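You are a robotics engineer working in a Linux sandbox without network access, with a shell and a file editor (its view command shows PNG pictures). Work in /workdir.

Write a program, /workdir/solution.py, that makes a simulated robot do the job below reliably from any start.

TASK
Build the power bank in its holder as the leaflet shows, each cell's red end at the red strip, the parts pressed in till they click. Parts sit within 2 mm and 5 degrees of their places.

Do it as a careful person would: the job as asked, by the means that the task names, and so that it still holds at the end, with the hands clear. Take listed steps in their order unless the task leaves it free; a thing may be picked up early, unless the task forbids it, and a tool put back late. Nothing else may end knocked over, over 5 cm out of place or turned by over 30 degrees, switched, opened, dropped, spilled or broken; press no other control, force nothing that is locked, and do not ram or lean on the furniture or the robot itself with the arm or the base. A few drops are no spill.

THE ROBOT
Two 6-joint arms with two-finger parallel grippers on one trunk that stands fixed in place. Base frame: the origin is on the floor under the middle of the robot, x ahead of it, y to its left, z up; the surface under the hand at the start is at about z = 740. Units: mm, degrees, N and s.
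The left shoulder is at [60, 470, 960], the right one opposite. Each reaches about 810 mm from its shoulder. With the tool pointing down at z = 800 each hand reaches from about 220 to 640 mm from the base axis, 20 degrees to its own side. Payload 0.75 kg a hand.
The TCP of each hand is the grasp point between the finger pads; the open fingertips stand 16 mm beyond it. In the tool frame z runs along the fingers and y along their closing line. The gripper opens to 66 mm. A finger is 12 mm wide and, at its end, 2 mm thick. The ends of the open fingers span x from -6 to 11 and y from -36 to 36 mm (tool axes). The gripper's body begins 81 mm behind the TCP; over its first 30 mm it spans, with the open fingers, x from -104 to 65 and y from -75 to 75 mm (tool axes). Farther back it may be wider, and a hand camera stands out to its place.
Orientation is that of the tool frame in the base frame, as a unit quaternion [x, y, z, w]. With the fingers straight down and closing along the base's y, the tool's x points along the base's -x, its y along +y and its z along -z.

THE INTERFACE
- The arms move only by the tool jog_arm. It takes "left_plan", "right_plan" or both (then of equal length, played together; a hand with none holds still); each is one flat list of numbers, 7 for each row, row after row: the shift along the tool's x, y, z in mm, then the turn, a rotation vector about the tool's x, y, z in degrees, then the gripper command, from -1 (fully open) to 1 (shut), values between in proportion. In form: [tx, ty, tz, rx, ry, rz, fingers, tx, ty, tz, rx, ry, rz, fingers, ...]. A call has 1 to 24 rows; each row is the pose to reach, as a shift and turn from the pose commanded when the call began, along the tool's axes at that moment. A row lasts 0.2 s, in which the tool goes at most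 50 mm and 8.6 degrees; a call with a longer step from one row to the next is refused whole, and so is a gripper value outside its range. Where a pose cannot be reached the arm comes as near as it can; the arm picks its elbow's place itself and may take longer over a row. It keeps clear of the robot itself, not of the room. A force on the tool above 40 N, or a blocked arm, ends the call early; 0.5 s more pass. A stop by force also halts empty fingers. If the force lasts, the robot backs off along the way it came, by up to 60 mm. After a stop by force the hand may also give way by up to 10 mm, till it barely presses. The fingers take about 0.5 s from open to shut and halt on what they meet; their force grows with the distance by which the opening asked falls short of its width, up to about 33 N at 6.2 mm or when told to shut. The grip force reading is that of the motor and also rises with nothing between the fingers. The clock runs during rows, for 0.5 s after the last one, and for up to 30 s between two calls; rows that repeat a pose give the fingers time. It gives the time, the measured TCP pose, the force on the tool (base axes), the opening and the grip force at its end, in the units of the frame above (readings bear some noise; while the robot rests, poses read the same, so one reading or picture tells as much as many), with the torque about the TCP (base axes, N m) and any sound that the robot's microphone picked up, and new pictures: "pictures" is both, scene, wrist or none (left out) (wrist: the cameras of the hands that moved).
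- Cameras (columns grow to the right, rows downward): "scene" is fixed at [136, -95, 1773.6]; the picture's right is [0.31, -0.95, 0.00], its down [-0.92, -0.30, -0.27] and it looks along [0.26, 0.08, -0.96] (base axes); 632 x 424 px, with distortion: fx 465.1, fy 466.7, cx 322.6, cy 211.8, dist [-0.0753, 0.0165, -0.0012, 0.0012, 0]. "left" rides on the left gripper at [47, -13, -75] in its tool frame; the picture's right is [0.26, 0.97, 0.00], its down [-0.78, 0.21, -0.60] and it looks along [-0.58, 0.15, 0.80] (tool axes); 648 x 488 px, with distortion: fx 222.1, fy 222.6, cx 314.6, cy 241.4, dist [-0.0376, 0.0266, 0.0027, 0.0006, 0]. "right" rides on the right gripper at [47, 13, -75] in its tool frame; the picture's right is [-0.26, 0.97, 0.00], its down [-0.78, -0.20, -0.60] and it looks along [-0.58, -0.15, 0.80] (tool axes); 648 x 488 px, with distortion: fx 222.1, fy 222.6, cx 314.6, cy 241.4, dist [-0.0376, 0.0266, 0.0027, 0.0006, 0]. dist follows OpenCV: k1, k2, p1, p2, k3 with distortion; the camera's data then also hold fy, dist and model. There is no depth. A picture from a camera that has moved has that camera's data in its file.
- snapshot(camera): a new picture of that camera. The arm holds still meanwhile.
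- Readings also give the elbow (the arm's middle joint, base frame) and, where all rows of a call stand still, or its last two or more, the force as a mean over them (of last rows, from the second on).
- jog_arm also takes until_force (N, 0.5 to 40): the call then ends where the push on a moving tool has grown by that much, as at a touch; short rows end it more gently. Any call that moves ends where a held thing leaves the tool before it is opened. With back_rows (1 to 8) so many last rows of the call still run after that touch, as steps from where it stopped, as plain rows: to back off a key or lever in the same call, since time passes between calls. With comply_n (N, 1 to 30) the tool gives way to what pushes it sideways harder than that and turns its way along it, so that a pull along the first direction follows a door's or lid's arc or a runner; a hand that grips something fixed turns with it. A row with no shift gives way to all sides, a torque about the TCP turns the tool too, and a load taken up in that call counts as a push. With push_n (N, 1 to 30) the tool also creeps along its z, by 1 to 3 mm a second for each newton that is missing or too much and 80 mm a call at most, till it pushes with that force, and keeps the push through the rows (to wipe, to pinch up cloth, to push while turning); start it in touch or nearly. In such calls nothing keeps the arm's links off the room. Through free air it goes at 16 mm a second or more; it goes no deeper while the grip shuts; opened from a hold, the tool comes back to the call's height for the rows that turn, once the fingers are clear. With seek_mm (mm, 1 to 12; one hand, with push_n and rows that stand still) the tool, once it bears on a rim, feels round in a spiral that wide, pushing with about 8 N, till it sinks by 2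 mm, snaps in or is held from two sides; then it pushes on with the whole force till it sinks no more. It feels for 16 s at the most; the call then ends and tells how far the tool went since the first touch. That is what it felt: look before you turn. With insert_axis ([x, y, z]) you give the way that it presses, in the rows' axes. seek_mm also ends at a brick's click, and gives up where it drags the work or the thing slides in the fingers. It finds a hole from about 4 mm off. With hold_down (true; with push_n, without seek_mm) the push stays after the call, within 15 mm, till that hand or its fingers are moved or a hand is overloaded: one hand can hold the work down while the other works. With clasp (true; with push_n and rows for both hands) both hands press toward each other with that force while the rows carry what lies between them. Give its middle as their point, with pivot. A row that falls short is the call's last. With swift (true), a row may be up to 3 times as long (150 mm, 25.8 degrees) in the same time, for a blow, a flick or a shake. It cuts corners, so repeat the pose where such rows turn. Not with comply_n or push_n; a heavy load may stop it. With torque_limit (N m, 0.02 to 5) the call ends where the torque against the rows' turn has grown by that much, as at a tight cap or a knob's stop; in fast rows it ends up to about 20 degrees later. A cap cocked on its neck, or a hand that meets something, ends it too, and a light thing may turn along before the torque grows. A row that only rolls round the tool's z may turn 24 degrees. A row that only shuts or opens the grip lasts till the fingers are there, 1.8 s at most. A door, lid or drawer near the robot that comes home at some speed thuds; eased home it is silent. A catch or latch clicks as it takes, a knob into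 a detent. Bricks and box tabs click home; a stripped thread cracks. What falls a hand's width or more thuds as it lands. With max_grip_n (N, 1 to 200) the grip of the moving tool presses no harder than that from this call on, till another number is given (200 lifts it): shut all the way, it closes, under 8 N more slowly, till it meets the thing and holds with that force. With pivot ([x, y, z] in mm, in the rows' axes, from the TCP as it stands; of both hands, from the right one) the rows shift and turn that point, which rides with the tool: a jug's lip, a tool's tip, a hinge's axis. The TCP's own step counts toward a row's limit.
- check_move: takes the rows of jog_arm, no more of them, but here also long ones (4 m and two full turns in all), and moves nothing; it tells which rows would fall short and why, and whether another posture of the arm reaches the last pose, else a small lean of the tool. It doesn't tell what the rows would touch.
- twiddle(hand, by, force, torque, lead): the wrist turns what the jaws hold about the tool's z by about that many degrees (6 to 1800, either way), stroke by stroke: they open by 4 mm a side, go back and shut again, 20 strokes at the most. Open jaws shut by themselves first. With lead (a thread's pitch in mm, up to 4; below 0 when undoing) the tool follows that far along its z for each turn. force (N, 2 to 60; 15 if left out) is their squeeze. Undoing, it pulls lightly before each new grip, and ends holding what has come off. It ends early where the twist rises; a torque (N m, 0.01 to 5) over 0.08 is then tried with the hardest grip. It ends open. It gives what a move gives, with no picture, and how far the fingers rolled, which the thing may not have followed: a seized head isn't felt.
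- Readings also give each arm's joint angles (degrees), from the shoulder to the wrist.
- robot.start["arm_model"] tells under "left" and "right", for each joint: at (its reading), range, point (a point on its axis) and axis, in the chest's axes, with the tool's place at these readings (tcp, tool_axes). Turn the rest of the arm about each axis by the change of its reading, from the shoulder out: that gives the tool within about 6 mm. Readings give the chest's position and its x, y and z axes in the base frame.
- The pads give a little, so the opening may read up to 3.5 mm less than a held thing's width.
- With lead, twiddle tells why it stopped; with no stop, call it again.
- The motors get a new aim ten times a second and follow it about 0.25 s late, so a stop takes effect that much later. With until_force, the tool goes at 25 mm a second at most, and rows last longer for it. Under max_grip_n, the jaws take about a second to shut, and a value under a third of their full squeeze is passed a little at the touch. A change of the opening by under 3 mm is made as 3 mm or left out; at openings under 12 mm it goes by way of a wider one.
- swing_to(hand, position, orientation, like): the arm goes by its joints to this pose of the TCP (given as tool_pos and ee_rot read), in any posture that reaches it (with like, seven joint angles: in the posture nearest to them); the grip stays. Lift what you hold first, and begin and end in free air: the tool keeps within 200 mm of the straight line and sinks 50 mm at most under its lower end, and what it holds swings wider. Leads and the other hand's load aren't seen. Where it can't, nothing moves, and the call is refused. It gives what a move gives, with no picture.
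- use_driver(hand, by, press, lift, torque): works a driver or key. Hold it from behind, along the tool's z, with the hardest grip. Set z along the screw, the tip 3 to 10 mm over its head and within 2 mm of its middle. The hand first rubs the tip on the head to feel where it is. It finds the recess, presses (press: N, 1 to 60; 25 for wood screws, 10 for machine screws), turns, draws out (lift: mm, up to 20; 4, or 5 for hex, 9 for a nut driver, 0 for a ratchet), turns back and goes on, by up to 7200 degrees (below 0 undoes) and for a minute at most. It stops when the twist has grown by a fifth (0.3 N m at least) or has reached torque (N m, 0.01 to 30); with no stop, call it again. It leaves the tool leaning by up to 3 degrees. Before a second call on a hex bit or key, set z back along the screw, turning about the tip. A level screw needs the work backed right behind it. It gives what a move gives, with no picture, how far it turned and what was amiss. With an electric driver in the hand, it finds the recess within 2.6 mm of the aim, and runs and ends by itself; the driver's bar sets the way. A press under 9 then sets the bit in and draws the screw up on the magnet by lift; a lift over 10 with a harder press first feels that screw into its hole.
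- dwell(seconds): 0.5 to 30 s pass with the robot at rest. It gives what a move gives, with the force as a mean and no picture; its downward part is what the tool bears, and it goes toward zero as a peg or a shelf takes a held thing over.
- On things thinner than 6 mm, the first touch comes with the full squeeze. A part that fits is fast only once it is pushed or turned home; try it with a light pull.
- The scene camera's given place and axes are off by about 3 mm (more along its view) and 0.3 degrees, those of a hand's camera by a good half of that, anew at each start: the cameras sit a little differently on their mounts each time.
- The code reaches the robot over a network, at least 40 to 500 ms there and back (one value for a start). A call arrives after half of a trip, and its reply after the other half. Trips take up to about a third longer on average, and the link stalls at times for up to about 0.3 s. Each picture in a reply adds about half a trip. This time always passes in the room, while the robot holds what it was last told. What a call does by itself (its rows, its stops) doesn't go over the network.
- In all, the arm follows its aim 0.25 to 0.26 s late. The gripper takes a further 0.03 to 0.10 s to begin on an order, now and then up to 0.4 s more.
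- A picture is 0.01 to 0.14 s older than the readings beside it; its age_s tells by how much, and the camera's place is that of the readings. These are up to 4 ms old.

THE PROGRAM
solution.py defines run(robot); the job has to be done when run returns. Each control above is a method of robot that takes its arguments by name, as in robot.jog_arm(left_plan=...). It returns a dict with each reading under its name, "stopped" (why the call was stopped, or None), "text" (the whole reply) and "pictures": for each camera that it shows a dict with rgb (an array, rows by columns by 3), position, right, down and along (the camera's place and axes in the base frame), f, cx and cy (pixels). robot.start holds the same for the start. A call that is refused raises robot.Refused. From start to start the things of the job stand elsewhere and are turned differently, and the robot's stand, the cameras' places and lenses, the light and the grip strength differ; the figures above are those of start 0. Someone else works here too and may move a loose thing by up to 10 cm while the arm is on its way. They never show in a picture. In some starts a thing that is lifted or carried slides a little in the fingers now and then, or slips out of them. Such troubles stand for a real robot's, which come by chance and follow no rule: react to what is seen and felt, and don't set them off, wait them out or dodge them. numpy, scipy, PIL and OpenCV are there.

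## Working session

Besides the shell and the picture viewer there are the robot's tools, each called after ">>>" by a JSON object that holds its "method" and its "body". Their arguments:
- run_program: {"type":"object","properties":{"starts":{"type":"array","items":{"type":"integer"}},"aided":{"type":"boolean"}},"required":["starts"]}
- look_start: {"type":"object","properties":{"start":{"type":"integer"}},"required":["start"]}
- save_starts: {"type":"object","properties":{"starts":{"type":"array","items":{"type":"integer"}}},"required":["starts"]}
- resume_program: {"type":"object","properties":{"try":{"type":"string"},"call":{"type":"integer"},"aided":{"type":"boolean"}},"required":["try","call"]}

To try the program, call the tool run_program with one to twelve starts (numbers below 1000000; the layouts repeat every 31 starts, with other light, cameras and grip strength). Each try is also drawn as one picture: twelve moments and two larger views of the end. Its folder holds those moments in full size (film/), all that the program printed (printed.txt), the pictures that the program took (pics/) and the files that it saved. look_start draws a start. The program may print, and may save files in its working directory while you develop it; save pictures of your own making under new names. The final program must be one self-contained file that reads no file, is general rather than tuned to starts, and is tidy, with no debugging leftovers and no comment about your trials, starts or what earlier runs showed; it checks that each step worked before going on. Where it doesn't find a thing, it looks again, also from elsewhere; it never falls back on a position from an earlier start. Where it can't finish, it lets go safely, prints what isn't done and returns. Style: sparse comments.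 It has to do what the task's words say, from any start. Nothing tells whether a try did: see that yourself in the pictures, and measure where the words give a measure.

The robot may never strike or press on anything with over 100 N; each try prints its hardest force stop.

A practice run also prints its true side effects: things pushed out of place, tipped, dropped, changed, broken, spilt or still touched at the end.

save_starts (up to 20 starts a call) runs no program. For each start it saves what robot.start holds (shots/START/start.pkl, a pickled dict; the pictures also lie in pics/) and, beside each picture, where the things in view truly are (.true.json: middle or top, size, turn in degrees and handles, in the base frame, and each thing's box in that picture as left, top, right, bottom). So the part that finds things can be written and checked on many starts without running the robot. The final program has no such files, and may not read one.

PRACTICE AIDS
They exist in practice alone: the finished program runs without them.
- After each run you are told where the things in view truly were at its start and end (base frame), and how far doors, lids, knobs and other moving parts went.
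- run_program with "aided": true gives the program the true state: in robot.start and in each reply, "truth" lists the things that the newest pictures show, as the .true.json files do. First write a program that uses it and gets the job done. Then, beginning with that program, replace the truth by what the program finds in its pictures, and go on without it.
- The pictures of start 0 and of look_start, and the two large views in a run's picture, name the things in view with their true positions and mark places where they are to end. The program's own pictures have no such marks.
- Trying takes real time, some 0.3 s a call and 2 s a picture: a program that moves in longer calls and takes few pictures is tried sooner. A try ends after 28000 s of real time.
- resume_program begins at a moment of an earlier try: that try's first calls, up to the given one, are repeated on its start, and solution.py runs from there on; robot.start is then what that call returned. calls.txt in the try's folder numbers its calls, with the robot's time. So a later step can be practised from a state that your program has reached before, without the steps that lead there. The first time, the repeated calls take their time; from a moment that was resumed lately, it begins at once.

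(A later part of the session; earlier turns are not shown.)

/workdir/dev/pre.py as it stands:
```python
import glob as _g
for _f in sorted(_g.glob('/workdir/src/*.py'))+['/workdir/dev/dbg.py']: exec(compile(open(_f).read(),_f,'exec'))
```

```bash
cd /workdir && cat src/f_bench.py
```

```text
# ---------------------------------------------------------------- the bench: what is where, and moving about

PARK = np.array([0, -10, 115, 0, 65, 0.0])
DOWN = np.diag([-1.0, 1, -1])
BEHIND = Shape([Solid([(x + 0.4 * z, y, z) for x in (215, 400) for y in (-600, 900) for z in (0, 300)], PALE, True)], 400)
STANCES = np.array([[[turn(Z * swing) @ turn(-Y * tilt) @ DOWN @ turn(Z * roll) for roll in range(0, 360, 15)]
                     for tilt in range(0, 55, 3)] for swing in range(-60, 61, 15)])
BESIDE = Shape([box(-300, 215, 530, 900, 0, 90, PALE, True)], 400)


def strain(q):
    """How awkward a posture is; endless where the joints do not allow it."""
    waist, shoulder, elbow, forearm, wrist, roll = np.moveaxis(q, -1, 0)
    reach = UPPER * np.sin(np.radians(shoulder + KINK)) + FORE * np.sin(np.radians(shoulder + elbow))
    from_trunk = np.hypot(60 + reach * np.cos(np.radians(waist)), 470 - reach * np.abs(np.sin(np.radians(waist))))
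    excesses = (58 - elbow) / 12, (42 - elbow) / 3, (28 - wrist) / 8, (shoulder - 62) / 4, (abs(roll) - 158) / 8, abs(forearm) / 70, (255 - from_trunk) / 10
    return np.where(((q > LOWEST) & (q < HIGHEST)).all(-1) & (from_trunk > 200), (np.maximum(excesses, 0) ** 2).sum(0), np.inf)


def pointed(arm, tip, tilt, roll=0.0, swing=0.0):
    """The tool with its tips at a point, leaning away from the shoulder."""
    R = turn(Z * (heading(np.asarray(tip) - arm.shoulder) + swing)) @ turn(-Y * tilt) @ DOWN @ turn(Z * (roll + swing))
    return pose(tip - R @ TIP, R)


def lowest(bodies):
    return min(apply(b.T, b.shape.points)[:, 2].min() for b in bodies)


class Bench:
    def __init__(self, robot):
        self.robot, self.arms = robot, [Arm(robot, 'left'), Arm(robot, 'right')]
        self.holder, self.shell = (Body(SHAPES[name], flat(520, 0, TABLE, 0)) for name in ('holder', 'shell'))
        self.parts, self.stands, self.sightings, self.tried, self.witness = [], [], [], [], None

    def other(self, arm):
        return self.arms[arm is self.arms[0]]

    def named(self, name):
        return next((p for p in self.parts if p.name == name), None)

    def things(self, but=None):
        return [self.holder, self.shell] + [p for p in self.parts if p is not but and all(p is not arm.held for arm in self.arms)]

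    def landmarks(self, part=None):
        """The things to steer by at the holder, first the one that takes a part."""
        marks = [self.shell, self.holder] + [p for p in self.parts if p.seated]
        return sorted(marks, key=lambda b: not (part and part.name in SOCKETS and b.shape is SHAPES['charger']))

    def obstacles(self, but=None):
        return self.things(but) + self.stands + [Body(BEHIND, self.holder.T), Body(BESIDE, self.holder.T)]

    def on_mat(self, points):
        """Which points lie well within the table's edges."""
        return (np.abs(points[..., :2] - self.holder.T[:2, 3]) < (185, 290)).all(-1)

    def strain(self, arm, T):
        """How awkward poses of the tool are, the more so where they have been tried before."""
        tries = sum((a is arm) & (norm(T[:, :3, 3] - P[:3, 3]) < 25) & ((T[:, :3, :3] * P[:3, :3]).sum((1, 2)) > 2.88) for a, P in self.tried)
        return np.maximum(strain(arm.joints_for(T)), strain(arm.joints_for(shifted(T, Z * 15)))) + 2 * tries ** 2

    def loaded(self, arm, T):
        return hand(T, max(arm.opening, arm.grip)) + ([Body(arm.held.shape, T @ arm.hold)] if arm.held else [])

    def way(self, arm, q):
        """A joint path to q that arches over what is in between."""
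        around = self.obstacles() + self.loaded(self.other(arm), self.other(arm).tool)

        def room(posture):
            bodies = self.loaded(arm, arm.tool_at(posture))
            return min(clearance(bodies, around, 20), lowest(bodies) - TABLE - 14)
        ends = room(arm.q) - 2, room(q) - 2
        far, angle = gap(arm.tool, arm.tool_at(q))
        u = np.linspace(0, 1, int(max(far / 30, angle / 6, np.abs(q - arm.q).max() / 6)) + 4)[1:]
        u = (u + u * u * (3 - 2 * u)) / 2
        need = np.minimum(18, np.minimum(ends[0] + 2 * far * u, ends[1] + 2 * far * (1 - u)))
        best = None
        for lift, fold in ((0, 0), (3, 0), (6, 0), (10, 4), (15, 10), (22, 20), (32, 30)):
            path = arm.q + np.outer(u, q - arm.q) + np.outer(np.sin(np.pi * u).clip(0) ** 0.7, (0, -lift - fold / 2, fold, 0, 0, 0))
            worst = min(room(p) - n for p, n in zip(path, need))
            if best is None or worst > best[0]:
                best = worst, path
            if worst >= 0:
                break
        return best[1]

    def travel(self, arm, goal, pictures='none'):
        q = arm.joints_for(goal) if np.ndim(goal) == 2 else goal
        if not np.isfinite(strain(q)):
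            raise Setback('a pose is out of reach')
        if norm(arm.tool_at(q)[:3, 3] - arm.tool[:3, 3]) > 90:
            arm.local = np.eye(4)
        return move({arm: self.way(arm, q)}, pictures, wait=2)

    def park(self, arm):
        self.witness = None
        q = np.r_[PARK[:5], np.clip(arm.q[5], -150, 150)]
        if np.abs(q - arm.q).max() > 5:
            self.travel(arm, q)

    def viewpoint(self, arm, target, distance, direction, busy=()):
        """The cost and the posture at which the camera sees a point clear of the fingers, looking about along a direction."""
        R = np.tile(turn(Z * heading(target - arm.shoulder)) @ STANCES[::2, ::3].reshape(-1, 3, 3), (3, 1, 1))
        rays, farther = R @ arm.mount[:3, :3] @ unit(np.array([0, -0.4, 1])), np.repeat([0, 20, 45], len(R) // 3)
        T = pose(target - rays * (distance + farther)[:, None] - R @ arm.mount[:3, 3], R)
        q, around = arm.joints_for(T), self.obstacles()
        cost = strain(q) + (norm(rays - unit(direction)) / 0.25) ** 2 + np.abs(q - arm.q).max(1) / 100 + farther / 20
        outline = np.vstack([apply(b.T, b.shape.points) for b in hand(np.eye(4), arm.grip)])
        cost[(T[:, 2, :3] @ outline.T).min(1) + T[:, 2, 3] < TABLE + 22] = np.inf
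        for k in np.argsort(cost)[:200]:
            bodies = hand(T[k], arm.grip)
            if np.isfinite(cost[k]) and clearance(bodies, around, 11) > 10 and clearance(bodies, busy, 26) > 25:
                return cost[k], q[k]
        return np.inf, None

    def view(self, arm):
        other = self.other(arm)
        if arm.side not in arm.reply.get('pictures', {}) or arm.reply['t'] < other.reply['t']:
            reply = self.robot.snapshot(camera=arm.side)
            arm.reply = dict(arm.reply, t=max(arm.reply['t'], other.reply['t']), pictures=reply['pictures'])
            for listener in self.arms:
                listener.listen(reply)
        hands = hand(arm.tool, arm.opening)[:2] + hand(other.tool, other.opening)
        view = View(arm.reply['pictures'][arm.side], arm.camera_at(arm.q), arm.gain, hands)
        arm.gain, view.arm, view.q = view.gain, arm, arm.q
        return view

    def look(self, target, distance, direction=-Z, arms=None):
        """A view of a point, taken by the arm that does it best."""
        arms = arms or [arm for arm in self.arms if not arm.held]
        options = [(*self.viewpoint(arm, np.array(target, float), distance, direction), arm) for arm in arms]
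        _, q, arm = min(options, key=lambda option: option[0] + 2 * (option[2].q[1] < 0))
        if q is None:
            raise Setback('no posture gives a view')
        self.park(self.other(arm))
        self.travel(arm, q, 'wrist')
        return self.view(arm)

    def scene(self, fitted):
        """All things, with only the given ones fitted."""
        for arm in self.arms:
            if arm.held:
                arm.held.T = arm.tool @ arm.hold
        bodies = [self.holder, self.shell] + self.parts
        for body in bodies:
            body.fitted = body in fitted
        return bodies

    # ------------------------------------------------------------ calibration

    def find_mount(self, arm):
        """Finds the camera's place on the hand from the outlines of the fingers."""
        views = []
        for arm.grip in (24, 45, OPEN):
            send({arm: [arm.aim] * 3}, 'wrist')
            views.append(View(arm.reply['pictures'][arm.side], arm.mount, fingers=hand(np.eye(4), arm.opening, True)[:2]))
        Fit([(view, []) for view in views], [freedom(views, arm.mount[:3, 3], 2, 0.2)], (12, 5, 3))
        arm.mount = views[0].T

    def find_holder(self):
        for arm, y in itertools.product(self.arms, (0, 120, -120)):
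            view = self.look((490, y, TABLE), 290, arms=[arm])
            view.cover([])
            kind = KINDS['holder']
            places = candidates(kind, kind.lies, [view], [], lambda p: norm(p[:, :2] - (500, 0)) < 300, 3)
            if self.sight(arm, [flat(*T[:2, 3], TABLE, heading(T[:3, 0])) for T in places]):
                self.holder.T = view.T @ self.sightings[0][2]
                self.holder.T = flat(*self.holder.T[:2, 3], TABLE, heading(self.holder.T[:3, 0]))
                return self.calibrate()
        raise GiveUp('the holder was not found')

    def sight(self, arm, guesses=None):
        """Fits the holder in the arm's picture, to learn from it where the arm truly is."""
        view, place, fits = self.view(arm), self.holder.T, []
        starts = {mover: mover.T for mover in [view] + view.fingers}
        size, reaches = ((2.5, 0.8), (12, 5, 3)) if guesses is None else ((10, 3), (30, 12, 6, 3))
        for T in [place] if guesses is None else [G @ pose(Y * bays * 22) for G in guesses for bays in range(-2, 3)]:
            self.holder.T = self.shell.T = T
            fit = Fit([(view, self.scene([self.holder, self.shell]))],
                      [freedom(list(starts), arm.tip, *size), freedom([self.shell], self.shell.middle, (0.4, 0.4, 0), (0, 0, 0.2))], reaches)
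            if share(self.holder) > 0.5 and self.holder.support + self.shell.support > 300:
                fits.append((share(self.holder) + share(self.shell), self.sighting(fit, view)))
            for mover, start in starts.items():
                mover.T = start
        self.holder.T = self.shell.T = place
        if fits:
            self.sightings.append(max(fits, key=lambda fit: fit[0])[1])
        return bool(fits)

    def sighting(self, fit, view):
        doubt = fit.doubt(view, self.holder.middle) + np.diag([0.3] * 3 + [0.15] * 3) ** 2
        return view.arm, view.q, inv(view.T) @ self.holder.T, np.linalg.inv(np.linalg.cholesky(doubt))

    def sight_afar(self, views):
        """Carries the calibration farther out by way of the trays and the lid."""
        for name in ('short tray', 'long tray', 'lid'):
            self.seek(name, views)
        for part in self.parts:
            part.T = flat(*part.T[:3, 3], heading(part.T[:3, 0]))
        bodies = self.scene(self.things())
        freedoms = [freedom([view] + view.fingers, view.T[:3, 3], 4, 1) for view in views]
        for view, free in zip(views, freedoms):
            Fit([(view, bodies)], [free], (14, 6))
        freedoms += [freedom([p], p.middle, (5, 5, 3 * (p.shape not in TRAYS)), (0, 0, 2)) for p in self.parts]
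        fit, before = Fit([(view, bodies) for view in views], freedoms, (7, 5, 3), 400), self.holder.T
        self.sightings += [self.sighting(fit, view) for view in views]
        self.calibrate()
        for mover in self.parts + views + [finger for view in views for finger in view.fingers]:
            mover.T = self.holder.T @ inv(before) @ mover.T

    def calibrate(self):
        """Adjusts the arms' errors and the holder's place to all sightings of the holder."""
        count, start = len(ERROR_SIZES), self.holder.T
        groups = [[np.array(column) for column in zip(*(s[1:] for s in self.sightings if s[0] is arm))] for arm in self.arms]

        def holder_at(x):
            return start @ flat(30 * x[-3], 30 * x[-2], 0, 5 * x[-1])

        def misses(x):
            found = [x]
            for k, (arm, group) in enumerate(zip(self.arms, groups)):
                if group:
                    q, relative, weight = group
                    E = arm.camera_at(q, x[k * count:(k + 1) * count] * ERROR_SIZES) @ relative @ inv(holder_at(x))
                    miss = np.c_[apply(E, self.holder.middle) - self.holder.middle, turn_of(E)]
                    found.append((weight @ miss[..., None]).ravel())
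            return np.concatenate(found)
        x = np.r_[np.concatenate([arm.error / ERROR_SIZES for arm in self.arms]), 0, 0, 0]
        for _ in range(3):
            r = misses(x)
            J = np.array([(misses(x + 1e-3 * d) - r) / 1e-3 for d in np.eye(len(x))]).T
            w = np.where(np.arange(len(r)) < len(x), 1, (1 + (r / 4) ** 2) ** -0.25)
            x = x - np.linalg.lstsq(J * w[:, None], r * w, rcond=None)[0]
        for k, arm in enumerate(self.arms):
            arm.error = x[k * count:(k + 1) * count] * ERROR_SIZES
        self.holder.T = self.shell.T = holder_at(x)

    def tour(self, arm):
        """Looks at the holder in several postures."""
        self.park(self.other(arm))
        stops = (-150, 0, 130), (-90, 30, 90), (-30, -30, 110), (30, 25, 90), (90, -30, 80), (150, 10, 100)
        for roll, swing, height in stops[::1 if arm.q[5] < 0 else -1]:
            tip = self.holder.middle + Z * (height - 15) - unit(self.holder.middle - arm.shoulder) * (1, 1, 0) * (20 + 60 * (abs(roll) < 60))
            options = np.array([arm.joints_for(pointed(arm, tip, tilt, roll, swing * s)) for tilt in range(10, 55, 5) for s in (1, 0.5, 0)])
            cost = strain(options) + np.arange(len(options)) * 0.1 + np.arange(len(options)) % 3
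            if np.isfinite(cost.min()):
                self.travel(arm, options[cost.argmin()], 'wrist')
                if self.sight(arm, [self.holder.T] if sum(s[0] is arm for s in self.sightings) < 3 else None):
                    self.calibrate()

    # ------------------------------------------------------------ keeping track of the loose things

    def region(self, name):
        """Where on the table a kind of thing is looked for; the neighbour's kit and the leaflet lie beyond."""
        x, y = self.holder.T[:2, 3]
        return lambda p: (p[:, 0] > 240) & (p[:, 0] < x + 210) & (p[:, 1] > y - 470) & (p[:, 1] < y + (540 if name == 'cell' else 345))

    def take_stock(self, views):
        """Checks the known things against the views and looks in them for the missing ones."""
        for part in [p for p in self.things()[2:] if not p.seated]:
            others, T = self.things(part), part.T
            for view in views:
                view.cover(others)
            if part.kind.marks.agreement(T[None], views)[1][0] > 0.5:
                refine(part, views, others, 2)
                if part.score < 0.35:
                    self.parts.remove(part)
        for name in list(KINDS)[1:]:
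            self.seek(name, views)

    def seek(self, name, views):
        kind, (tray, rack) = KINDS[name], RACKS.get(name, (None, None))
        while wanted := kind.count - sum(p.name == name for p in self.parts):
            found = search(name, views, self.things(), None, hints=[p.T @ rack for p in self.parts if p.name == tray])
            count = len(self.parts)
            for part in found or search(name, views, self.things(), self.region(name), wanted, kind.lies[:2]):
                others = [b for b in self.things() if b.shape not in TRAYS or part.shape in TRAYS]
                if len(self.parts) < count + wanted and min(clearance([part], others, 1) + 5, *(b.distances(part.middle[None], 1)[0] for b in others)) > 0:
                    self.parts.append(part)
            if len(self.parts) == count:
                return

    def examine(self, part):
        """Looks closely at a part, from several sides where its top has to be told; false if it is not there."""
        kind, others, middle = part.kind, self.things(part), part.middle
        facing = part.T[:3, 1] * np.sign(part.T[0, 1]) * kind.thin
        view = self.look(middle, 105 + part.shape.radius / 2, facing - Z)
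        found = search(part.name, [view], others, lambda p: norm((p - middle)[:, :2]) < 25 + part.shape.radius / 2, hints=[part.T])
        if found and 'strip' in part.name:  # its contacts look alike
            found = search(part.name, [view], others, None, hints=[found[0].T @ pose(X * shift) for shift in (0, -22, 22, -44, 44)])
        if not found:
            return False
        part.T = found[0].T
        level = min((z for z in levels_of(others) if borne(part.middle[None, :2], others, z)[0]), key=lambda z: abs(z - part.foot), default=part.foot)
        if kind.small or part.name == 'cell' and abs(part.T[2, 0]) < 0.04 and part.foot < level:
            part.T = lowered(part, view, level)
        if part.name in ('torch', 'gauge'):
            self.find_top(part, view, level)
        return True

    def find_top(self, part, view, level):
        """Tells by looks from several sides which way round a block lies."""
        kind, others, yaw = part.kind, self.things(part), heading(max(part.T[:2, :3].T, key=norm))
        ways = [Part(part.name, flat(0, 0, 0, yaw + quarter) @ lie) for lie in kind.lies for quarter in range(0, 360, 90)]
        ways = [w for k, w in enumerate(ways) if all(gap(kind.likes(v.T, w.T), w.T)[1] > 5 for v in ways[:k])]
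        totals, signs, faced = np.zeros(len(ways)), np.zeros(len(ways)), []
        for way in ways:
            way.T = shifted(way.T, part.middle - way.middle)
            way.T = lowered(way, view, level)
        while True:
            for k, way in enumerate(ways):
                refine(way, [view], others, 2.5, (14, 6, 3))
                totals[k] += way.score - 0.2 * (way.T[2, 2] < -0.5)
                signs[k] += top_shown(way, view)
                way.T = lowered(way, view, level)
            order = np.argsort(-totals - 1.5 * signs)
            part.T = ways[order[0]].T
            if len(faced) > 3 or faced and signs[order[0]] > 0.5:
                return
            sides = [ways[k].T[:3, 2] * (1, 1, 0) for k in order] + [X, Y, -X, -Y]
            faced.append(next(unit(s) for s in sides if norm(s) > 0.5 and all(unit(s) @ f < 0.7 for f in faced)))
            view = self.look(part.middle, 105, -faced[-1] - Z)
            view.cover(others)

    def look_round(self, point):
        self.take_stock([self.look(point, 190, np.r_[slant, -1]) for slant in ((0.5, 0.3), (0, -0.3))])

    def survey(self, slant=(0, 0)):
        views = []
        for arm, (x, y) in itertools.product(self.arms, ((110, 40), (90, 230), (-120, 260), (-140, 40))):
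            with contextlib.suppress(Setback):
                views.append(self.look(self.holder.T[:3, 3] + (x, y * arm.sign, 0), 230, np.r_[slant, -1], None if arm.held else [arm]))
        return views
```

```bash
cd /workdir && cat src/hh_awkward.py src/j_job.py; cat /tmp/top.py
```

```text
# ---------------------------------------------------------------- parts that lie where no proper grip gets at them

def set_down(bench, arm):
    """Puts the held part on a free spot of the table, as it is held."""
    around, grid = bench.obstacles(), np.mgrid[-180:60:20, -280:281:20, 0:1].reshape(3, -1).T + bench.holder.T[:3, 3]
    ways = [shifted(turned(arm.tool, Z * yaw, arm.tip), -arm.tip) for yaw in (0, -30, 30, -60, 60, -90, 90)]
    spots = np.vstack([shifted(T, grid + Z * (0.5 - lowest(bench.loaded(arm, T)))) for T in ways])
    strains = bench.strain(arm, spots)
    for room, limit in ((25, 1), (14, 3), (7, 8), (2, 30)):
        for T in (spots[k] for k in np.argsort(strains) if strains[k] < limit):
            if clearance(bench.loaded(arm, T)[::-1], around, room) >= room:
                bench.travel(arm, hover(arm, T, 25))
                glide(arm, T, step=3, free=False)
                let_go(arm, 10)
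                return rise(arm, 40)
    raise Setback('no spot is free')


def stances(bench, arm, tip):
    """The tool's poses with its tips at a point and its jaws about level, and their costs."""
    R = turn(Z * heading(tip - arm.shoulder)) @ STANCES[np.abs(STANCES[..., 2, 1]) < 0.3]
    T = pose(tip - R @ TIP, R)
    cost = bench.strain(arm, T) + (T[:, 2, 1] / 0.2) ** 2
    ok = (cost < 40) & ((T[:, 2, :3] @ PALM.points.T).min(1) + T[:, 2, 3] > TABLE + 6)
    return T[ok], cost[ok]


def fetch(bench, part):
    """Pinches a part in whatever way works and puts it down where there is room; false if there is no way."""
    around, points, options = bench.obstacles(part), apply(part.T, part.shape.points), []
    for arm, up in itertools.product(bench.arms, (0, 1.5)):
        for T, cost in zip(*stances(bench, arm, part.middle + Z * up)):
            width = np.ptp(points @ T[:3, 1])
            if width < 40:
                options.append((cost + width / 2 + up, Step('pick', arm, inv(part.T) @ T, width, part.T)))
    for room, (_, step) in itertools.product((3, 0.2), sorted(options, key=lambda option: option[0])):
        if clearance(hand(part.T @ step.grip, step.width + part.kind.room)[::-1], around, room) >= room:
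            bench.tried.append((step.arm, part.T @ step.grip))
            bench.park(bench.other(step.arm))
            grasp(bench, part, step)
            step.arm.width = max(step.arm.opening + 1, 6)
            check_grip(step.arm)
            lift(bench, step.arm)
            set_down(bench, step.arm)
            return True
    return False


def shoves(part):
    """Where the tips may be set to slide a part, which way, and how hard they bear down: behind a cell, on top of a block."""
    if part.name != 'cell':
        return [(part.middle + Z * (part.middle[2] - part.foot + 2), turn(Z * yaw) @ X, 5) for yaw in range(0, 360, 30)]
    frame = flat(*part.middle, heading(part.T[:3, 0]))
    ways = [((-40, y, -2), X) for y in (0, -3, 3, -6, 6)] + [((x, -17, -2), Y) for x in (0, -27, 27)]
    return [(apply(frame, np.multiply(point, (side, side, 1))), frame[:3, :3] @ way * side, 0) for point, way in ways for side in SIDES]


def shove(bench, part):
    """Slides a part with shut fingers to where there is more room; false if there is no way."""
    around, options = [b for b in bench.obstacles(part) if norm(b.middle - part.middle) < b.shape.radius + 220], []
    skin = np.vstack([apply(b.T, b.shape.skin[::5]) for b in hand(np.eye(4), 0)])
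    spine = part.middle + np.outer(np.linspace(-0.75, 0.75, 5), part.T[:3, 0] * part.shape.high[0])

    def room(shift):
        return clearance([Body(part.shape, shifted(part.T, shift))], around, 1)

    def trouble(shift):
        free = np.min([b.distances(spine + shift + 18 * Z, 30) for b in around], 0)
        return max(min(norm((part.middle + shift - arm.shoulder)[:2]) for arm in bench.arms) - 640, 0) / 4 - (free.max() + free.mean()) / 2
    for (tip, way, force), arm in itertools.product(shoves(part), bench.arms):
        T, cost = stances(bench, arm, tip)
        for shift in np.outer(range(0, 100, 15), way):
            points = skin @ T[:, :3, :3].swapaxes(1, 2) + T[:, None, :3, 3] + shift
            tight = 4 - np.min([b.distances(points, 4).min(1) for b in around], 0)
            cost = np.maximum(cost, strain(arm.joints_for(shifted(T, shift))) + tight ** 3)
            T, cost = T[cost < 30], cost[cost < 30]
            if not len(T) or room(shift + Z) < min(room(Z), 0) - 1 or not bench.on_mat(part.middle + shift) and shift[0] < 0:
                break
            if trouble(shift) < trouble(0 * Z) - 1:
                own = trouble(shift) + norm(shift) / 30 + norm(np.cross(tip - part.middle, way)) / 4
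                options += [(own + cost[k] / 3, arm, T[k], shift, force) for k in np.argsort(cost)[:8]]
    for _, arm, T, shift, force in sorted(options, key=lambda option: option[0]):
        if all(clearance(hand(shifted(T, s), 0), around, 2) > 1.5 for s in [*np.linspace(shift, 0, 7), 20 * Z, shift + 20 * Z]):
            bench.tried.append((arm, T))
            bench.park(bench.other(arm))
            T = reach(bench, part, Step('shove', arm, inv(part.T) @ T, 0, part.T), 0)
            for arm.push, end in ((-force * Z, T), (unit(shift) * force / 2 - force * Z, shifted(T, shift))):
                glide(arm, end, step=3, free=False)
            arm.push, part.T = np.zeros(3), shifted(part.T, shift)
            rise(arm, 40)
            return True
    return False


# ---------------------------------------------------------------- the job

def prepare(bench):
    for arm in bench.arms:
        arm.steady()
        bench.park(arm)
        bench.find_mount(arm)
    bench.find_holder()
    for arm in bench.arms:
        bench.tour(arm)
    views = bench.survey()
    bench.sight_afar(views)
    bench.take_stock(views)


def locate(bench, name):
    """The next loose part of a kind, made sure of by a close look."""
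    for slant in ((0, 0), (0.6, 0), (0, 0.6), (0, -0.6), None):
        for _ in range(4):
            loose = [p for p in bench.parts if p.name == name and not p.seated]
            if not loose:
                break
            part = min(loose, key=lambda p: norm(p.middle - bench.holder.middle) + 500 * p.failures)
            if bench.examine(part):
                return part
            bench.parts.remove(part)
            bench.look_round(part.middle)
        if slant:
            bench.take_stock(bench.survey(slant))
    raise GiveUp(f'no {name} was found')


def recover(bench):
    """Gets both hands into free air after a setback, and gives the parts that they have lost."""
    lost = []
    for arm in bench.arms:
        arm.push = np.zeros(3)
        if arm.held and (not gripped(arm) or arm.held is bench.other(arm).held and gripped(bench.other(arm))):
            part = arm.held
            let_go(arm, 14)
            lost += [part] * (part is not bench.other(arm).held)
    for arm in sorted(bench.arms, key=lambda arm: arm.held is not None):
        if arm.tip[2] < TABLE + 70:
            rise(arm, 40)
        arm.steady()
        if not arm.held:
            bench.park(arm)
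    return lost


def put_in(bench, name, place):
    """Takes a part to its place step by step, planning anew after each, till it is seated."""
    part, amiss, stuck, bench.tried = None, False, 0, []
    for _ in range(40):
        try:
            if amiss:
                part, amiss = None, False
                for lost in recover(bench):
                    bench.parts.remove(lost)
                    bench.look_round(lost.middle * (1, 1, 0) + Z * TABLE)
            if not bench.named('lid'):
                locate(bench, 'lid')
            bearer = next((arm for arm in bench.arms if arm.held), None)
            part = bearer.held if bearer else part or locate(bench, name)
            if name == 'lid':
                return close(bench, part, place)
            steps = Planner(bench, part, bench.shell.T @ place).plan()
            if bearer and (steps is None or part.failures > 1):
                set_down(bench, bearer)
                part.failures, part = 0, None
            elif steps is None:
                part.failures += 1
                if part.failures > 1:
                    stuck += not (part.kind.small and fetch(bench, part) or not part.kind.thin and shove(bench, part))
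                    part.failures = 1
                if stuck > 2:
                    raise GiveUp(f'there is no way to take the {name} to its place')
                part = None
            else:
                step = steps[0]
                bench.tried += [(s.arm, leaned(s.T @ s.grip, s.lean)) for s in (step, step.taker) if s]
                bench.park(bench.other(step.arm))
                {'pick': pick, 'rest': rest, 'pass': hand_over, 'seat': seat}[step.what](bench, part, step)
                if part.seated:
                    return
        except Setback:
            amiss = True
    raise GiveUp(f'the {name} would not go in')


def withdraw(bench):
    """Leaves the hands empty and clear of the work."""
    for _ in range(3):
        try:
            recover(bench)
            for arm in bench.arms:
                if arm.held:
                    set_down(bench, arm)
                    bench.park(arm)
            return
        except Setback:
            continue


def run(robot):
    bench, left = Bench(robot), list(STEPS)
    try:
        prepare(bench)
        while left:
            put_in(bench, *left[0])
            left.pop(0)
        print('The power bank is built.')
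    except (GiveUp, Setback) as trouble:
        print(f'Stopped, since {trouble}. Not put in: {", ".join(name for name, _ in left)}.')
    withdraw(bench)
exec(open('/workdir/dev/pre.py').read())
import re
_ts=top_shown; rec=[]; IM=[]; LB=[]
def top_shown(p,v):
    r=_ts(p,v); rec.append((p.T[:3,2].copy(),r,p.score))
    if r>0.2 and p.name=='torch': IM.append(overlay(v,[p],4,(p.middle,200,200))); LB.append('%.1f %.2f %.2f'%(r,share(p),p.T[2,2]))
    return r
for run in sys.argv[1:]:
    L=open(rundir(run)+'/trace.txt').read().splitlines(); D=None
    for i,l in enumerate(L):
        m=re.match(r'\d+ EXAMINE (gauge) True.*z(\[.*?\]) (h\S+) (true.*)',l)
        if not m: continue
        cs=[]; j=i-1
        while ' look ' in L[j]: cs.insert(0,int(L[j].split()[0])); j-=1
        D=D or load(run); name=m.group(1); b=bench_at(D,cs[0]); it=iter(cs); rec.clear()
        def look(*a,**k):
            c=next(it); bb=bench_at(D,c); r=D['log'][c-D['base']][2]; A=next(A for A in bb.arms if A.side in r['pictures']); return bb.view(A)
        b.look=look
        part=min((p for p in b.parts if p.name==name and not p.seated),key=lambda p:norm(p.middle-b.holder.middle))
        try: r=b.examine(part)
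        except StopIteration: r='more'
        n=12; R=np.array([x[1] for x in rec]).reshape(-1,n); S=np.array([x[2] for x in rec]).reshape(-1,n)
        dirs=[rec[-n+k][0] for k in range(n)]; k0=np.argmax(S.sum(0)+1.5*R.sum(0))
        oth=[k for k in range(n) if dirs[k]@dirs[k0]<0.7]
        print(run,name,cs,r,'was',m.group(2),'now',part.T[:3,2].round(1),'%.0f'%heading(part.T[:3,2]),m.group(4)[-22:],'own',R[:,k0].round(1),'other max %.1f'%R[:,oth].max(),'scores %.2f %.2f'%(S.sum(0)[k0],S.sum(0)[oth].max()),flush=True)
mont(IM,7,'/tmp/v.png',labels=LB)
```

```bash
cd /workdir && cat dev/offl.py && (time python dev/offl.py 067) 2>&1 | tail -40
```

```text
exec(open('/workdir/dev/pre.py').read())
def offline(run, survey=True, cache=True):
    """replays the opening of a logged run"""
    D=load(run); L=[(i,r) for i,(n,k,r) in enumerate(D['log']) if i and r.get('pictures')]
    b=Bench(type('R',(),dict(start=D['log'][0][2],Refused=KeyError))); it=iter(L)
    def nxt(*a,**k):
        i,r=next(it)
        for A in b.arms: A.read(r)
        b.at=i; return next(A for A in b.arms if A.side in r['pictures'])
    first=next(int(l.split()[0]) for l in open(rundir(run)+'/trace.txt') if 'STOCK' in l)
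    idx=[i for i,r in L if i<=first]
    g=globals(); old=g['send']; g['send']=nxt
    b.look=lambda *a,**k:b.view(nxt())
    f='/tmp/cal_%s.pkl'%rundir(run).split('/')[-1]
    if cache and os.path.exists(f):
        restore(b,pickle.load(open(f,'rb')))
        for _ in idx[:-8]: nxt()
    else:
        for A in b.arms: b.find_mount(A)
        b.find_holder()
        while b.at<idx[-9]:
            A=nxt()
            if b.sight(A,[b.holder.T] if sum(s[0] is A for s in b.sightings)<3 else None): b.calibrate()
        pickle.dump(state(b),open(f,'wb'))
    g['send']=old; b.views=[b.look() for _ in range(8)]
    T={}
    for n,k,r in D['log'][:first+1]:
        for t in r.get('truth',[]):
            if t['name'] in NAMES and not any(n==NAMES[t['name']] and norm(c-t['centre'])<5 for n,c in T.values()): T[len(T)]=(NAMES[t['name']],np.array(t['centre']))
            if t['name']=='lower shell': b.off=b.holder.T[:3,3]+(0,0,22)-t['centre']
    b.truth=[(n,c+b.off) for n,c in T.values()]
    return b
def judge(b):
    miss=[(n,c.round()) for n,c in b.truth if not any(p.name==n and norm(p.middle-c)<16 for p in b.parts)]
    false=[(p.name,round(p.score,2),p.middle.round()) for p in b.parts if 'tray' not in p.name and not any(p.name==n and norm(p.middle-c)<16 for n,c in b.truth)]
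    err=[p.middle-c for p in b.parts for n,c in b.truth if p.name==n and norm(p.middle-c)<16]
    return 'off',b.off.round(1),'n',len(b.sightings),'miss',*miss,'false',*false,'trays',[round(p.score,2) for p in b.parts if 'tray' in p.name],'low',*[(p.name,round(p.score,2)) for p in b.parts if p.score<.75],'err',np.abs(err).max(0).round()
if __name__=='__main__' and sys.argv[0].endswith('offl.py'):
    for d in sorted(sum([_g.glob('/workdir/runs/'+a+'*') for a in sys.argv[1:]],[])):
        t=time.time(); b=offline(d.split('/')[-1]); t1=time.time(); b.sight_afar(b.views); b.take_stock(b.views); print(d[-11:],*judge(b),'t %.0f %.0f'%(t1-t,time.time()-t1),flush=True)
067_start14 off [ 3.7 -4.1  0. ] n 21 miss false trays [np.float64(1.11), np.float64(0.98)] low err [4. 2. 3.] t 6 26
067_start19 off [-5.3  0.5  0. ] n 21 miss false trays [np.float64(1.13), np.float64(1.07)] low err [2. 1. 3.] t 6 27
/067_start2 off [-1.7 -1.9  0. ] n 21 miss false trays [np.float64(1.0), np.float64(0.7)] low ('long tray', np.float64(0.7)) err [2. 2. 3.] t 6 24
067_start21 off [1.7 3.5 0. ] n 21 miss false trays [np.float64(1.07), np.float64(1.0)] low err [4. 2. 3.] t 6 25
067_start24 off [ 0.6 -2.8  0. ] n 21 miss ('cell', array([418., 153., 749.])) false ('cell', np.float64(0.59), array([407., 139., 750.])) trays [np.float64(1.07), np.float64(1.03)] low ('cell', np.float64(0.59)) err [3. 3. 3.] t 6 23
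/067_start9 off [7.2 2.9 0. ] n 21 miss false trays [np.float64(1.16), np.float64(1.06)] low ('charger', np.float64(0.75)) err [6. 2. 2.] t 6 23

real	3m3.125s
user	4m26.356s
sys	0m4.662s
```

```bash
cd /workdir && (OMP_NUM_THREADS=1 python dev/offl.py 066 > /tmp/o66.txt 2>&1 &) ; OMP_NUM_THREADS=1 python dev/offl.py 060 2>&1 | tail; sleep 20; cat /tmp/o66.txt
```

```text
/060_start0 off [-2.   7.3  0. ] n 21 miss false trays [np.float64(0.99), np.float64(1.05)] low err [5. 3. 2.] t 0 23
/060_start1 off [4.5 5.2 0. ] n 21 miss false trays [np.float64(1.09), np.float64(1.06)] low err [5. 3. 3.] t 0 23
/060_start3 off [ 2.5 -9.1  0. ] n 21 miss false trays [np.float64(1.09), np.float64(0.98)] low err [4. 6. 2.] t 0 23
/060_start5 off [-5.4 -2.5  0. ] n 21 miss false trays [np.float64(1.07), np.float64(1.02)] low err [1. 2. 5.] t 0 24
/060_start6 off [ 3.4 -5.6  0. ] n 21 miss false trays [np.float64(1.16), np.float64(1.01)] low ('guard', np.float64(0.73)) err [5. 4. 8.] t 0 24
/060_start8 off [ 3.6 -6.6  0. ] n 21 miss false trays [np.float64(1.14), np.float64(0.92)] low ('charger', np.float64(0.67)) err [5. 3. 3.] t 0 25
/066_start0 off [-1.2  7.5  0. ] n 21 miss false trays [np.float64(0.98), np.float64(1.07)] low err [5. 4. 2.] t 0 23
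066_start10 off [-1.9  0.5  0. ] n 21 miss false trays [np.float64(1.09), np.float64(0.97)] low err [3. 2. 3.] t 0 23
/066_start2 off [-1.9 -1.7  0. ] n 21 miss false trays [np.float64(1.03), np.float64(0.71)] low ('long tray', np.float64(0.71)) err [2. 2. 3.] t 0 23
/066_start7 off [ 5.9 -0.5  0. ] n 21 miss false trays [np.float64(1.06), np.float64(0.95)] low err [1. 2. 2.] t 0 27
/066_start8 off [ 3.3 -7.3  0. ] n 21 miss false trays [np.float64(1.15), np.float64(0.95)] low ('charger', np.float64(0.69)) err [5. 4. 2.] t 0 25
/066_start9 off [7.9 2.8 0. ] n 21 miss false trays [np.float64(1.16), np.float64(1.05)] low ('charger', np.float64(0.75)) err [7. 2. 3.] t 0 25
```

```bash
cd /workdir && cat src/h_hands.py
```

```text
# ---------------------------------------------------------------- taking and leaving parts

FORCES = (10, 18, 25, 31, 37)
DITHERS = np.array([(0, 0, 0), (0, 0, 0), (0.7, 0, 0), (-0.7, 0, 0), (0, 0.7, 0), (0, -0.7, 0)])
PRESSED_FROM_ABOVE = {'cell': (8, [(x, 0, 8.1) for x in (0, -12, 12)]), 'charger': (0, [(0, y, 3.5) for y in (3, 6, 1)])}


def hover(arm, T, height):
    """Joint angles above a pose, drawn in toward the shoulder where the arm would be too straight."""
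    inward = unit((arm.shoulder - T[:3, 3]) * (1, 1, 0))
    q = arm.joints_for(np.array([shifted(T, Z * height + inward * d) for d in range(0, 60, 3)]))
    return q[(strain(q) + np.arange(len(q)) * 0.5).argmin()]


def glide(arm, T, pictures='none', step=5, free=True):
    return move({arm: arm.line(T, step)}, pictures, free)


def rise(arm, height, pictures='none'):
    """Straight up out of the work, then on to a height."""
    path = np.vstack([arm.line(shifted(arm.tool, Z * min(height, 18)), 5), hover(arm, arm.tool, height)])
    return move({arm: path}, pictures, free=False)


def settle_at(arm, T, within=0.6, tries=3):
    for _ in range(tries):
        if norm(arm.tip - apply(T, TIP)) > within:
            move({arm: arm.joints_for(T)})


def descend(arm, T, up):
    """Comes down onto a pose, and anew from a little above it where the sticky joints leave the tips off it."""
    for attempt in range(3):
        if attempt:
            glide(arm, shifted(T, up * 3.5), step=3)
        glide(arm, T, step=3)
        miss = arm.tip - apply(T, TIP)
        if -2 < miss @ up < 0.7 and norm(np.cross(miss, up)) < 1.3:
            return


def squeeze(arm, grip, pictures='none'):
    arm.grip = grip
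    return send({arm: [arm.aim] * 3}, pictures)


def let_go(arm, room=8):
    part = arm.held
    part.T, arm.held = arm.tool @ arm.hold, None
    squeeze(arm, arm.width + room)
    if arm.opening < min(arm.grip, OPEN) - 1:  # wedged between its neighbours, the fingers would take those along
        squeeze(arm, (arm.width + arm.opening) / 2)


def in_hand(bench, arm, loose):
    """How a held part may shift. Its own hand sees a thin one only edge-on, and cannot tell a small one's distance or turn."""
    axes, kind = arm.tool[:3, :3].T, arm.held.kind
    if kind.small and loose < 3:
        across = unit(np.cross(axes[1], arm.tip - arm.camera_at(arm.q)[:3, 3]))
        return freedom([arm.held], arm.tip, [1.5 * loose * across, 0.2 * axes[1]], 0)
    loose = 0.05 if kind.thin and not bench.witness else loose
    return freedom([arm.held], arm.tip, axes * [[1.5 * loose], [0.2], [1.5 * loose]], axes * [[0.7], [3 * loose], [0.7]])


def gripped(arm):
    return max(arm.width - 4, 0.35) < arm.opening < arm.width + (-0.1 if arm.held.kind.small else 2.5)


def check_grip(arm):
    if not gripped(arm):
        raise Setback(f'the {arm.held.name} is not in the fingers as it should be')


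def views_for(bench, arm):
    """The hand's view and that of the other hand if it watches, with the freedom of the latter."""
    views = [bench.view(a) for a in (arm, bench.witness) if a]
    return views, [freedom([v], arm.tip, 0.4, 0.15) for v in views[1:]]


def find_hold(bench, arm, loose=1.0):
    """Fits the held part in the pictures."""
    check_grip(arm)
    (views, freedoms), part = views_for(bench, arm), arm.held
    for size, reaches in ((loose, (10 * len(views), 5, 3)), (3, (30, 10, 5, 3))):
        bodies = bench.scene([part])
        Fit([(view, bodies) for view in views], [in_hand(bench, arm, size)] + freedoms, reaches)
        if share(part) > 0.35:
            arm.hold = inv(arm.tool) @ part.T
            return
    raise Setback(f'the {part.name} is not seen in the fingers')


def take_bearing(bench, arm, marks, size=1.0):
    """Fits the given things and the held part in the pictures, and corrects the arm's pose by them."""
    (views, freedoms), held = views_for(bench, arm), [arm.held] if arm.held else []
    view, camera, places, bodies = views[0], views[0].T, [b.T for b in marks], bench.scene(marks + held)
    freedoms += [freedom([view] + view.fingers + held, arm.tip, size, size / 3)] + [in_hand(bench, arm, 0.4) for _ in held]
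    freedoms += [freedom([b], b.middle, 0.5 if b is bench.holder else 0.25, (0, 0, 0.3)) for b in marks[1:]]
    Fit([(v, bodies) for v in views], freedoms, (20, 8, 3) if size > 2 else (9, 5, 3))
    for body, T in zip(marks, places):
        body.T = T
    if sum(b.support for b in marks) < max(100, 0.25 * sum(b.seen for b in marks)):
        return False
    if held and share(arm.held) > 0.3:
        arm.hold = inv(view.T @ inv(camera) @ arm.tool) @ arm.held.T
    arm.local = view.T @ inv(camera) @ arm.local
    return True


def post_witness(bench, arm, place, marks):
    """Sends the other hand to watch a long part from the side as it goes in."""
    other, target = bench.other(arm), place[:3, 3] + Z * 15
    away = unit((target - other.shoulder) * (1, 1, 0))
    across = unit(np.cross(place[:3, 0], Z))
    busy = bench.loaded(arm, arm.tool) + bench.loaded(arm, place @ inv(arm.hold))
    _, q = bench.viewpoint(other, target, 200, across * np.sign(across @ away) + 0.4 * away - Z * 1.1, busy)
    if q is not None:
        bench.travel(other, q, 'wrist')
        if take_bearing(bench, other, marks, 3):
            bench.witness = other


def reach(bench, part, step, opening, up=Z, depth=0):
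    """Steers the fingers to their place at a part by sight, and gives the pose that they were to take."""
    arm, others, views = step.arm, bench.things(part), []
    goal = leaned(part.T @ step.grip, step.lean)
    aside = goal[:3, :2] @ (-22, -24 * arm.sign) * (1, 1, 0)
    arm.grip = min(step.width + 24, OPEN)
    bench.travel(arm, hover(arm, shifted(goal, aside), 42), 'wrist')
    for size, height in ((4, 18), (1.5, 5)):
        views.append(bench.view(arm))
        views[-1].cover(others)
        refine(part, views, others, size, (20, 8, 3) if size > 2 else (10, 5, 3), True)
        goal = leaned(part.T @ step.grip, step.lean)
        if part.score < 0.4 or not np.isfinite(strain(arm.joints_for(goal))):
            raise Setback(f'the {part.name} is not where it was')
        arm.grip = opening
        glide(arm, shifted(goal, up * height), 'wrist' if size > 2 else 'none')
    settle_at(arm, shifted(goal, up * height), 1.2, 1)
    descend(arm, shifted(goal, -Z * depth), up)
    return goal


def grasp(bench, part, step, giver=None):
    arm = step.arm
    part.T = part.kind.likes(giver.tool @ giver.hold if giver else part.T, step.T)
    goal = reach(bench, part, step, step.width + part.kind.room, *((-(part.T @ step.grip)[:3, 2], 1) if giver else ()))
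    off = inv(arm.tool) @ goal
    off = shifted(turned(np.eye(4), Y * turn_of(off), TIP), (apply(off, TIP) - TIP) * (1, 0, 1))
    arm.held, arm.hold, arm.width = part, off @ inv(step.grip), step.width
    squeeze(arm, 0)


def lift(bench, arm, pictures='none'):
    """Raises the held part, after sliding it out where it lies under the lid's rim."""
    def room(shift, bodies):
        return clearance(bench.loaded(arm, shifted(arm.tool, shift))[::-1], bodies, 3)
    lid, around = [bench.named('lid')], bench.obstacles()
    if room(12 * Z, lid) < 1.5:
        shifts = (turn(Z * yaw) @ X * far + Z for far in range(6, 70, 6) for yaw in range(0, 360, 30))
        free = (s for s in shifts if room(s + 12 * Z, lid) > 2.9 and min(room(s * (u, u, 1), around) for u in (0.5, 1)) > min(room(Z, around), 0) - 1)
        glide(arm, shifted(arm.tool, next(free, Z)), step=3, free=False)
    rise(arm, 35, pictures)


def pick(bench, part, step, giver=None):
    arm = step.arm
    grasp(bench, part, step, giver)
    if part.name == 'torch' and step.width < 13 and (arm.opening > 9.9) != (step.width > 11):  # its sides differ too little for the camera
        arm.hold, arm.width = arm.hold @ flat(0, 0, 0, 90), 22 - step.width
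    check_grip(arm)
    if giver:
        let_go(giver, 14)
        glide(giver, giver.tool @ pose(-Z * 45), step=10, free=False)
        bench.park(giver)
        rise(arm, 5, 'wrist')
    else:
        lift(bench, arm, 'wrist')
    find_hold(bench, arm)


def hand_over(bench, part, step):
    bench.travel(step.arm, step.T @ inv(step.arm.hold))
    check_grip(step.arm)
    pick(bench, part, step.taker, step.arm)


def rest(bench, part, step):
    """Puts the held part down on the lid, to take it anew."""
    arm = step.arm
    bench.travel(arm, hover(arm, step.T @ inv(arm.hold), 15), 'wrist')
    check_grip(arm)
    if not take_bearing(bench, arm, [bench.named('lid')], 3):
        bench.parts.remove(bench.named('lid'))
        raise Setback('the lid is not where it was')
    glide(arm, shifted(step.T, Z * 4) @ inv(arm.hold))
    glide(arm, shifted(step.T, -Z * 0.8) @ inv(arm.hold), step=2, free=False)
    let_go(arm, 10)
    part.T = resting(part.shape, part.T, apply(step.T, part.shape.points)[:, 2].min())
    rise(arm, 35)


def load(arm, forces):
    """Bears down with the tips, which are in touch, by steps of force till something clicks; then eases off again."""
    start, tip, lead, low = arm.aim, arm.tip, arm.give(arm.q, -Z), 0
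    with contextlib.suppress(Setback):
        for force in forces:
            if not arm.clicked:
                send({arm: start + np.outer(np.linspace(low, force, 4)[1:], lead)})
                low = force
        if low:
            send({arm: start + np.outer((low / 2, 0), lead)})
    if arm.tip[2] > tip[2] + 10:
        arm.steady()


def pressing(bench, points):
    """The arm that reaches some points best with shut fingers, and its pose at the first of them."""
    def cost(option):
        arm, T = option
        return max(strain(arm.joints_for(shifted(T, p - points[0]))) for p in points) + \
            (angle_between(T[:3, 2], -Z) / 20) ** 2 + 0.5 * (arm.q[1] < 0)
    arm, T = min(((arm, pointed(arm, points[0], tilt)) for arm in bench.arms for tilt in range(0, 52, 4)), key=cost)
    arm.grip = 0
    return arm, T


def touch(bench, arm, T, marks):
    """Sets the fingers' ends on the surface at the tips of a pose."""
    T = shifted(T, Z * (5 * abs(T[2, 0]) + 2 * abs(T[2, 1])))
    if gap(arm.tool, T)[0] > 35:
        bench.park(bench.other(arm))
        bench.travel(arm, shifted(T, Z * 10), 'wrist')
    else:
        glide(arm, shifted(T, Z * 8), 'wrist')
    if not take_bearing(bench, arm, marks, 2.5):
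        raise Setback('the work is not seen')
    glide(arm, shifted(T, Z * 4), step=2)
    settle_at(arm, shifted(T, Z * 4), 0.8)
    glide(arm, shifted(T, -Z * 2), step=2, free=False)
    return T


def press(bench, arm, T, marks):
    """Presses on a part that lies in its place; true if it clicks."""
    arm.clicked = False
    touch(bench, arm, T, marks)
    load(arm, FORCES)
    rise(arm, 20)
    return arm.clicked


def line_up(bench, arm, marks, T):
    """Brings the held part to a pose by what the camera shows."""
    for _ in range(2):
        check_grip(arm)
        take_bearing(bench, arm, marks)
        goal = T @ inv(arm.hold)
        if norm((arm.tip - apply(goal, TIP)) * (1, 1, 0.3)) < 0.8 and gap(arm.tool, goal)[1] < 1:
            return
        glide(arm, goal, step=3)
        settle_at(arm, goal, 0.7, 2)


def offset_in_touch(bench, arm, marks, place):
    """How far the held part's middle and its ends are from their places; since it touches, it cannot be lower than those."""
    check_grip(arm)
    take_bearing(bench, arm, marks)
    T, shape = arm.tool @ arm.hold, arm.held.shape
    ray = apply(T, shape.middle) - arm.camera_at(arm.q)[:3, 3]
    T = shifted(T, ray / ray[2] * np.clip(place[2, 3] - T[2, 3], 0, 4))
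    arm.hold = inv(arm.tool) @ T
    points = np.outer((0, -1, 1), X * shape.high[0])
    return apply(T, points) - apply(place, points)


def way_in(part, place, drop, outward):
    """The legs by which a part goes into its place from just above it: each a row of poses and a force to bear with."""
    entry = part.kind.entry
    if part.name == 'cell':  # the red end first, and against its strip
        stops = (-3.5, 8, entry + 8), (-3.5, 8, entry + 0.5), (2, 8, entry + 0.5), (2, 4, entry - 5), (0, 2, drop)
        return [([shifted(nosed(place, angle), (x, 0, z)) for x, angle, z in stops], 0 * Z)]
    if 'strip' in part.name:  # down on the ribs, and along them to the wall
        legs = ([(-1.2, entry + 2.5), (-1.2, entry - 1)], 0, 0), ([(-0.5, entry - 1.5)], 0.5, 1.5), ([(0.5, entry - 2)], 2, 1.5), ([(0.3, drop)], 1, 1.5)
        return [([shifted(place, (outward * x, 0.7, z)) for x, z in stops], outward * X * aside - Z * down) for stops, aside, down in legs]
    return [([shifted(place, Z * z) for z in [entry + 2.5, entry - 3] + [drop - 1] * part.kind.thin], 0 * Z)]


def follow(arm, legs, shift):
    """Takes the held part slowly along legs."""
    for poses, arm.push in legs:
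        tools = [arm.tool] + [shifted(T, shift) @ inv(arm.hold) for T in poses]
        move({arm: np.vstack([arm.line(B, 2, A) for A, B in zip(tools, tools[1:])])}, free=False)
    arm.push = np.zeros(3)


def lower(bench, arm, marks, place, drop):
    """Lowers the held part into its place, and presses a small one home; false if that does not work."""
    part, kind, pressed = arm.held, arm.held.kind, 0
    legs = way_in(part, place, drop, np.sign(place[0, 3] - bench.shell.T[0, 3]))
    above = legs[0][0].pop(0)
    glide(arm, shifted(above, Z * 5) @ inv(arm.hold), 'wrist')
    for dither in DITHERS:
        line_up(bench, arm, marks, shifted(above, dither))
        follow(arm, legs, dither)
        load(arm, [4] * (part.name != 'cell'))
        off = offset_in_touch(bench, arm, marks, place)
        if arm.clicked or norm(off[0, :2]) < 2 + kind.thin / 2 and off[0, 2] < drop + 3.5 + kind.thin and \
                off[:, 2].max() < (kind.entry - 1.2 if kind.thin else max(drop + 5, kind.entry - 4)):
            load(arm, FORCES if kind.small else FORCES[:kind.thin])
            pressed += 1
            if arm.clicked or not kind.small:
                return True
        glide(arm, shifted(arm.tool, Z * (kind.entry + 4 - off[:, 2].min())), 'wrist', 3, False)
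        if pressed == 3:
            break
    if part.name == 'button' and pressed == 3:  # its ends look alike, but only one of them fits
        arm.hold, part.symmetries = arm.hold @ (kind.symmetries[1] if (arm.tool @ arm.hold)[2, 2] > 0 else UPRIGHT), kind.symmetries[::2]
    else:
        part.failures += 1 + kind.small
    return False


def seat(bench, part, step):
    arm, kind, marks, hold = step.arm, part.kind, bench.landmarks(part), step.arm.hold
    bench.travel(arm, hover(arm, step.T @ inv(hold), kind.entry + 22), 'wrist')
    find_hold(bench, arm)
    if not take_bearing(bench, arm, marks, 3):
        raise Setback('the shell is not seen')
    if kind.thin:
        post_witness(bench, arm, step.T, marks)
        find_hold(bench, arm)
    place = nosed(kind.likes(step.T, step.T @ inv(hold) @ arm.hold), -kind.nose / 2)
    drop = drop_for(bench, part, place @ inv(arm.hold), arm.width, 3) if kind.entry > 5 else 0
    if drop is None or not np.isfinite(strain(arm.joints_for(place @ inv(arm.hold)))) or gap(hold, arm.hold)[1] > 12:
        raise Setback(f'the {part.name} has shifted in the fingers')
    arm.clicked = False
    if not lower(bench, arm, marks, place, drop):
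        raise Setback(f'the {part.name} does not go in')
    let_go(arm, 8 if kind.thin else 4)
    rise(arm, 20)
    arm.steady()
    if part.name in PRESSED_FROM_ABOVE and not arm.clicked:
        arm.grip, points = PRESSED_FROM_ABOVE[part.name]
        if not any(press(bench, arm, shifted(arm.tool, place[:3, 3] + point - arm.tip), marks) for point in points):
            raise Setback(f'the {part.name} does not click')
    rise(arm, 30)
    part.T = place
    if kind.thin:
        confirm(bench, part, marks)
    part.seated = True


def overhang(part, place):
    """How far the two ends of a long part are from their places."""
    ends = np.outer(SIDES, np.eye(3)[part.shape.high.argmax()] * (part.shape.high.max() - 2))
    return apply(inv(place) @ part.T, ends) - ends


def confirm(bench, part, marks):
    """Makes sure by a look that a part which does not click stands in its place."""
    place, across = part.T, part.T[:3, 1]
    view = bench.look(part.middle, 130, across * np.sign(across @ (part.middle - bench.shell.middle)) - 1.2 * Z)
    Fit([(view, bench.scene(marks + [part]))], [freedom([view], part.middle, 3, 1), freedom([part], part.middle, 1.5, 1.5)], (20, 8, 3))
    if share(part) < 0.4 or norm(overhang(part, place)).max() > 2.5:
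        raise Setback(f'the {part.name} is not in its place')
    part.T = place
```

```bash
cd /workdir && sed -i 's/EXAMINE (gauge) True/EXAMINE (torch) True/' /tmp/top.py && rm -f /tmp/v.png && OMP_NUM_THREADS=1 python /tmp/top.py 067_start2 067_start9 067_start14 067_start19 067_start21 067_start24 066_start8 066_start10 066_start0 066_start7 2>&1 | cut -c1-230
```

```text
067_start2 torch [72, 73, 75, 77] True was [-0.13  0.99  0.  ] now [-0.1  1.   0. ] 97 751] t90 y-173 746-756 own [-0.  -0.  -0.   0.5] other max -0.0 scores 4.53 4.65
067_start9 torch [71, 73] more was [0.22 0.98 0.  ] now [0.2 1.  0. ] 78  745] t90 y167 740-750 own [0.  0.2] other max 0.0 scores 2.27 2.22
067_start14 torch [73, 74, 75, 76, 78] True was [ 0.76 -0.65 -0.  ] now [ 0.8 -0.6 -0. ] -41   745] t90 y50 740-750 own [-0. -0. -0. -0. -0.] other max -0.0 scores 5.12 5.03
067_start19 torch [71, 72] True was [-0.96  0.29  0.  ] now [-1.   0.3  0. ] 163 745] t90 y-107 740-750 own [-0.   0.5] other max 0.0 scores 2.39 2.33
067_start21 torch [68, 69, 70] True was [ 0.14 -0.99  0.  ] now [ 0.1 -1.   0. ] -82 4  745] t90 y8 740-750 own [-0.  -0.   0.8] other max 0.0 scores 3.38 3.38
067_start24 torch [69, 70, 72, 74, 75] True was [0.27 0.96 0.  ] now [0.3 1.  0. ] 74  751] t90 y165 746-756 own [ 0. -0. -0.  0. -0.] other max -0.0 scores 5.33 5.18
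066_start8 torch [76, 77, 78, 79, 81] True was [ 0.64 -0.77 -0.  ] now [ 0.6 -0.8 -0. ] -50   745] t90 y40 740-750 own [-0. -0.  0. -0. -0.] other max 0.1 scores 5.45 5.41
066_start10 torch [71, 73, 74, 76, 78] True was [-0.91 -0.41 -0.  ] now [-0.9 -0.4 -0. ] -156  745] t90 y-66 740-750 own [-0.  -0.  -0.   0.4 -0. ] other max -0.0 scores 5.34 5.45
066_start0 torch [65, 67, 69, 70] more was [1.   0.08 0.  ] now [ 1.   0.1 -0. ] 5   745] t90 y94 740-750 own [-0. -0. -0. -0.] other max -0.0 scores 4.63 4.42
066_start7 torch [75, 77, 79] True was [-0.76 -0.65 -0.  ] now [-0.8 -0.6  0. ] -140  745] t90 y-50 740-750 own [-0.   0.9] other max -0.0 scores 2.37 2.39
```

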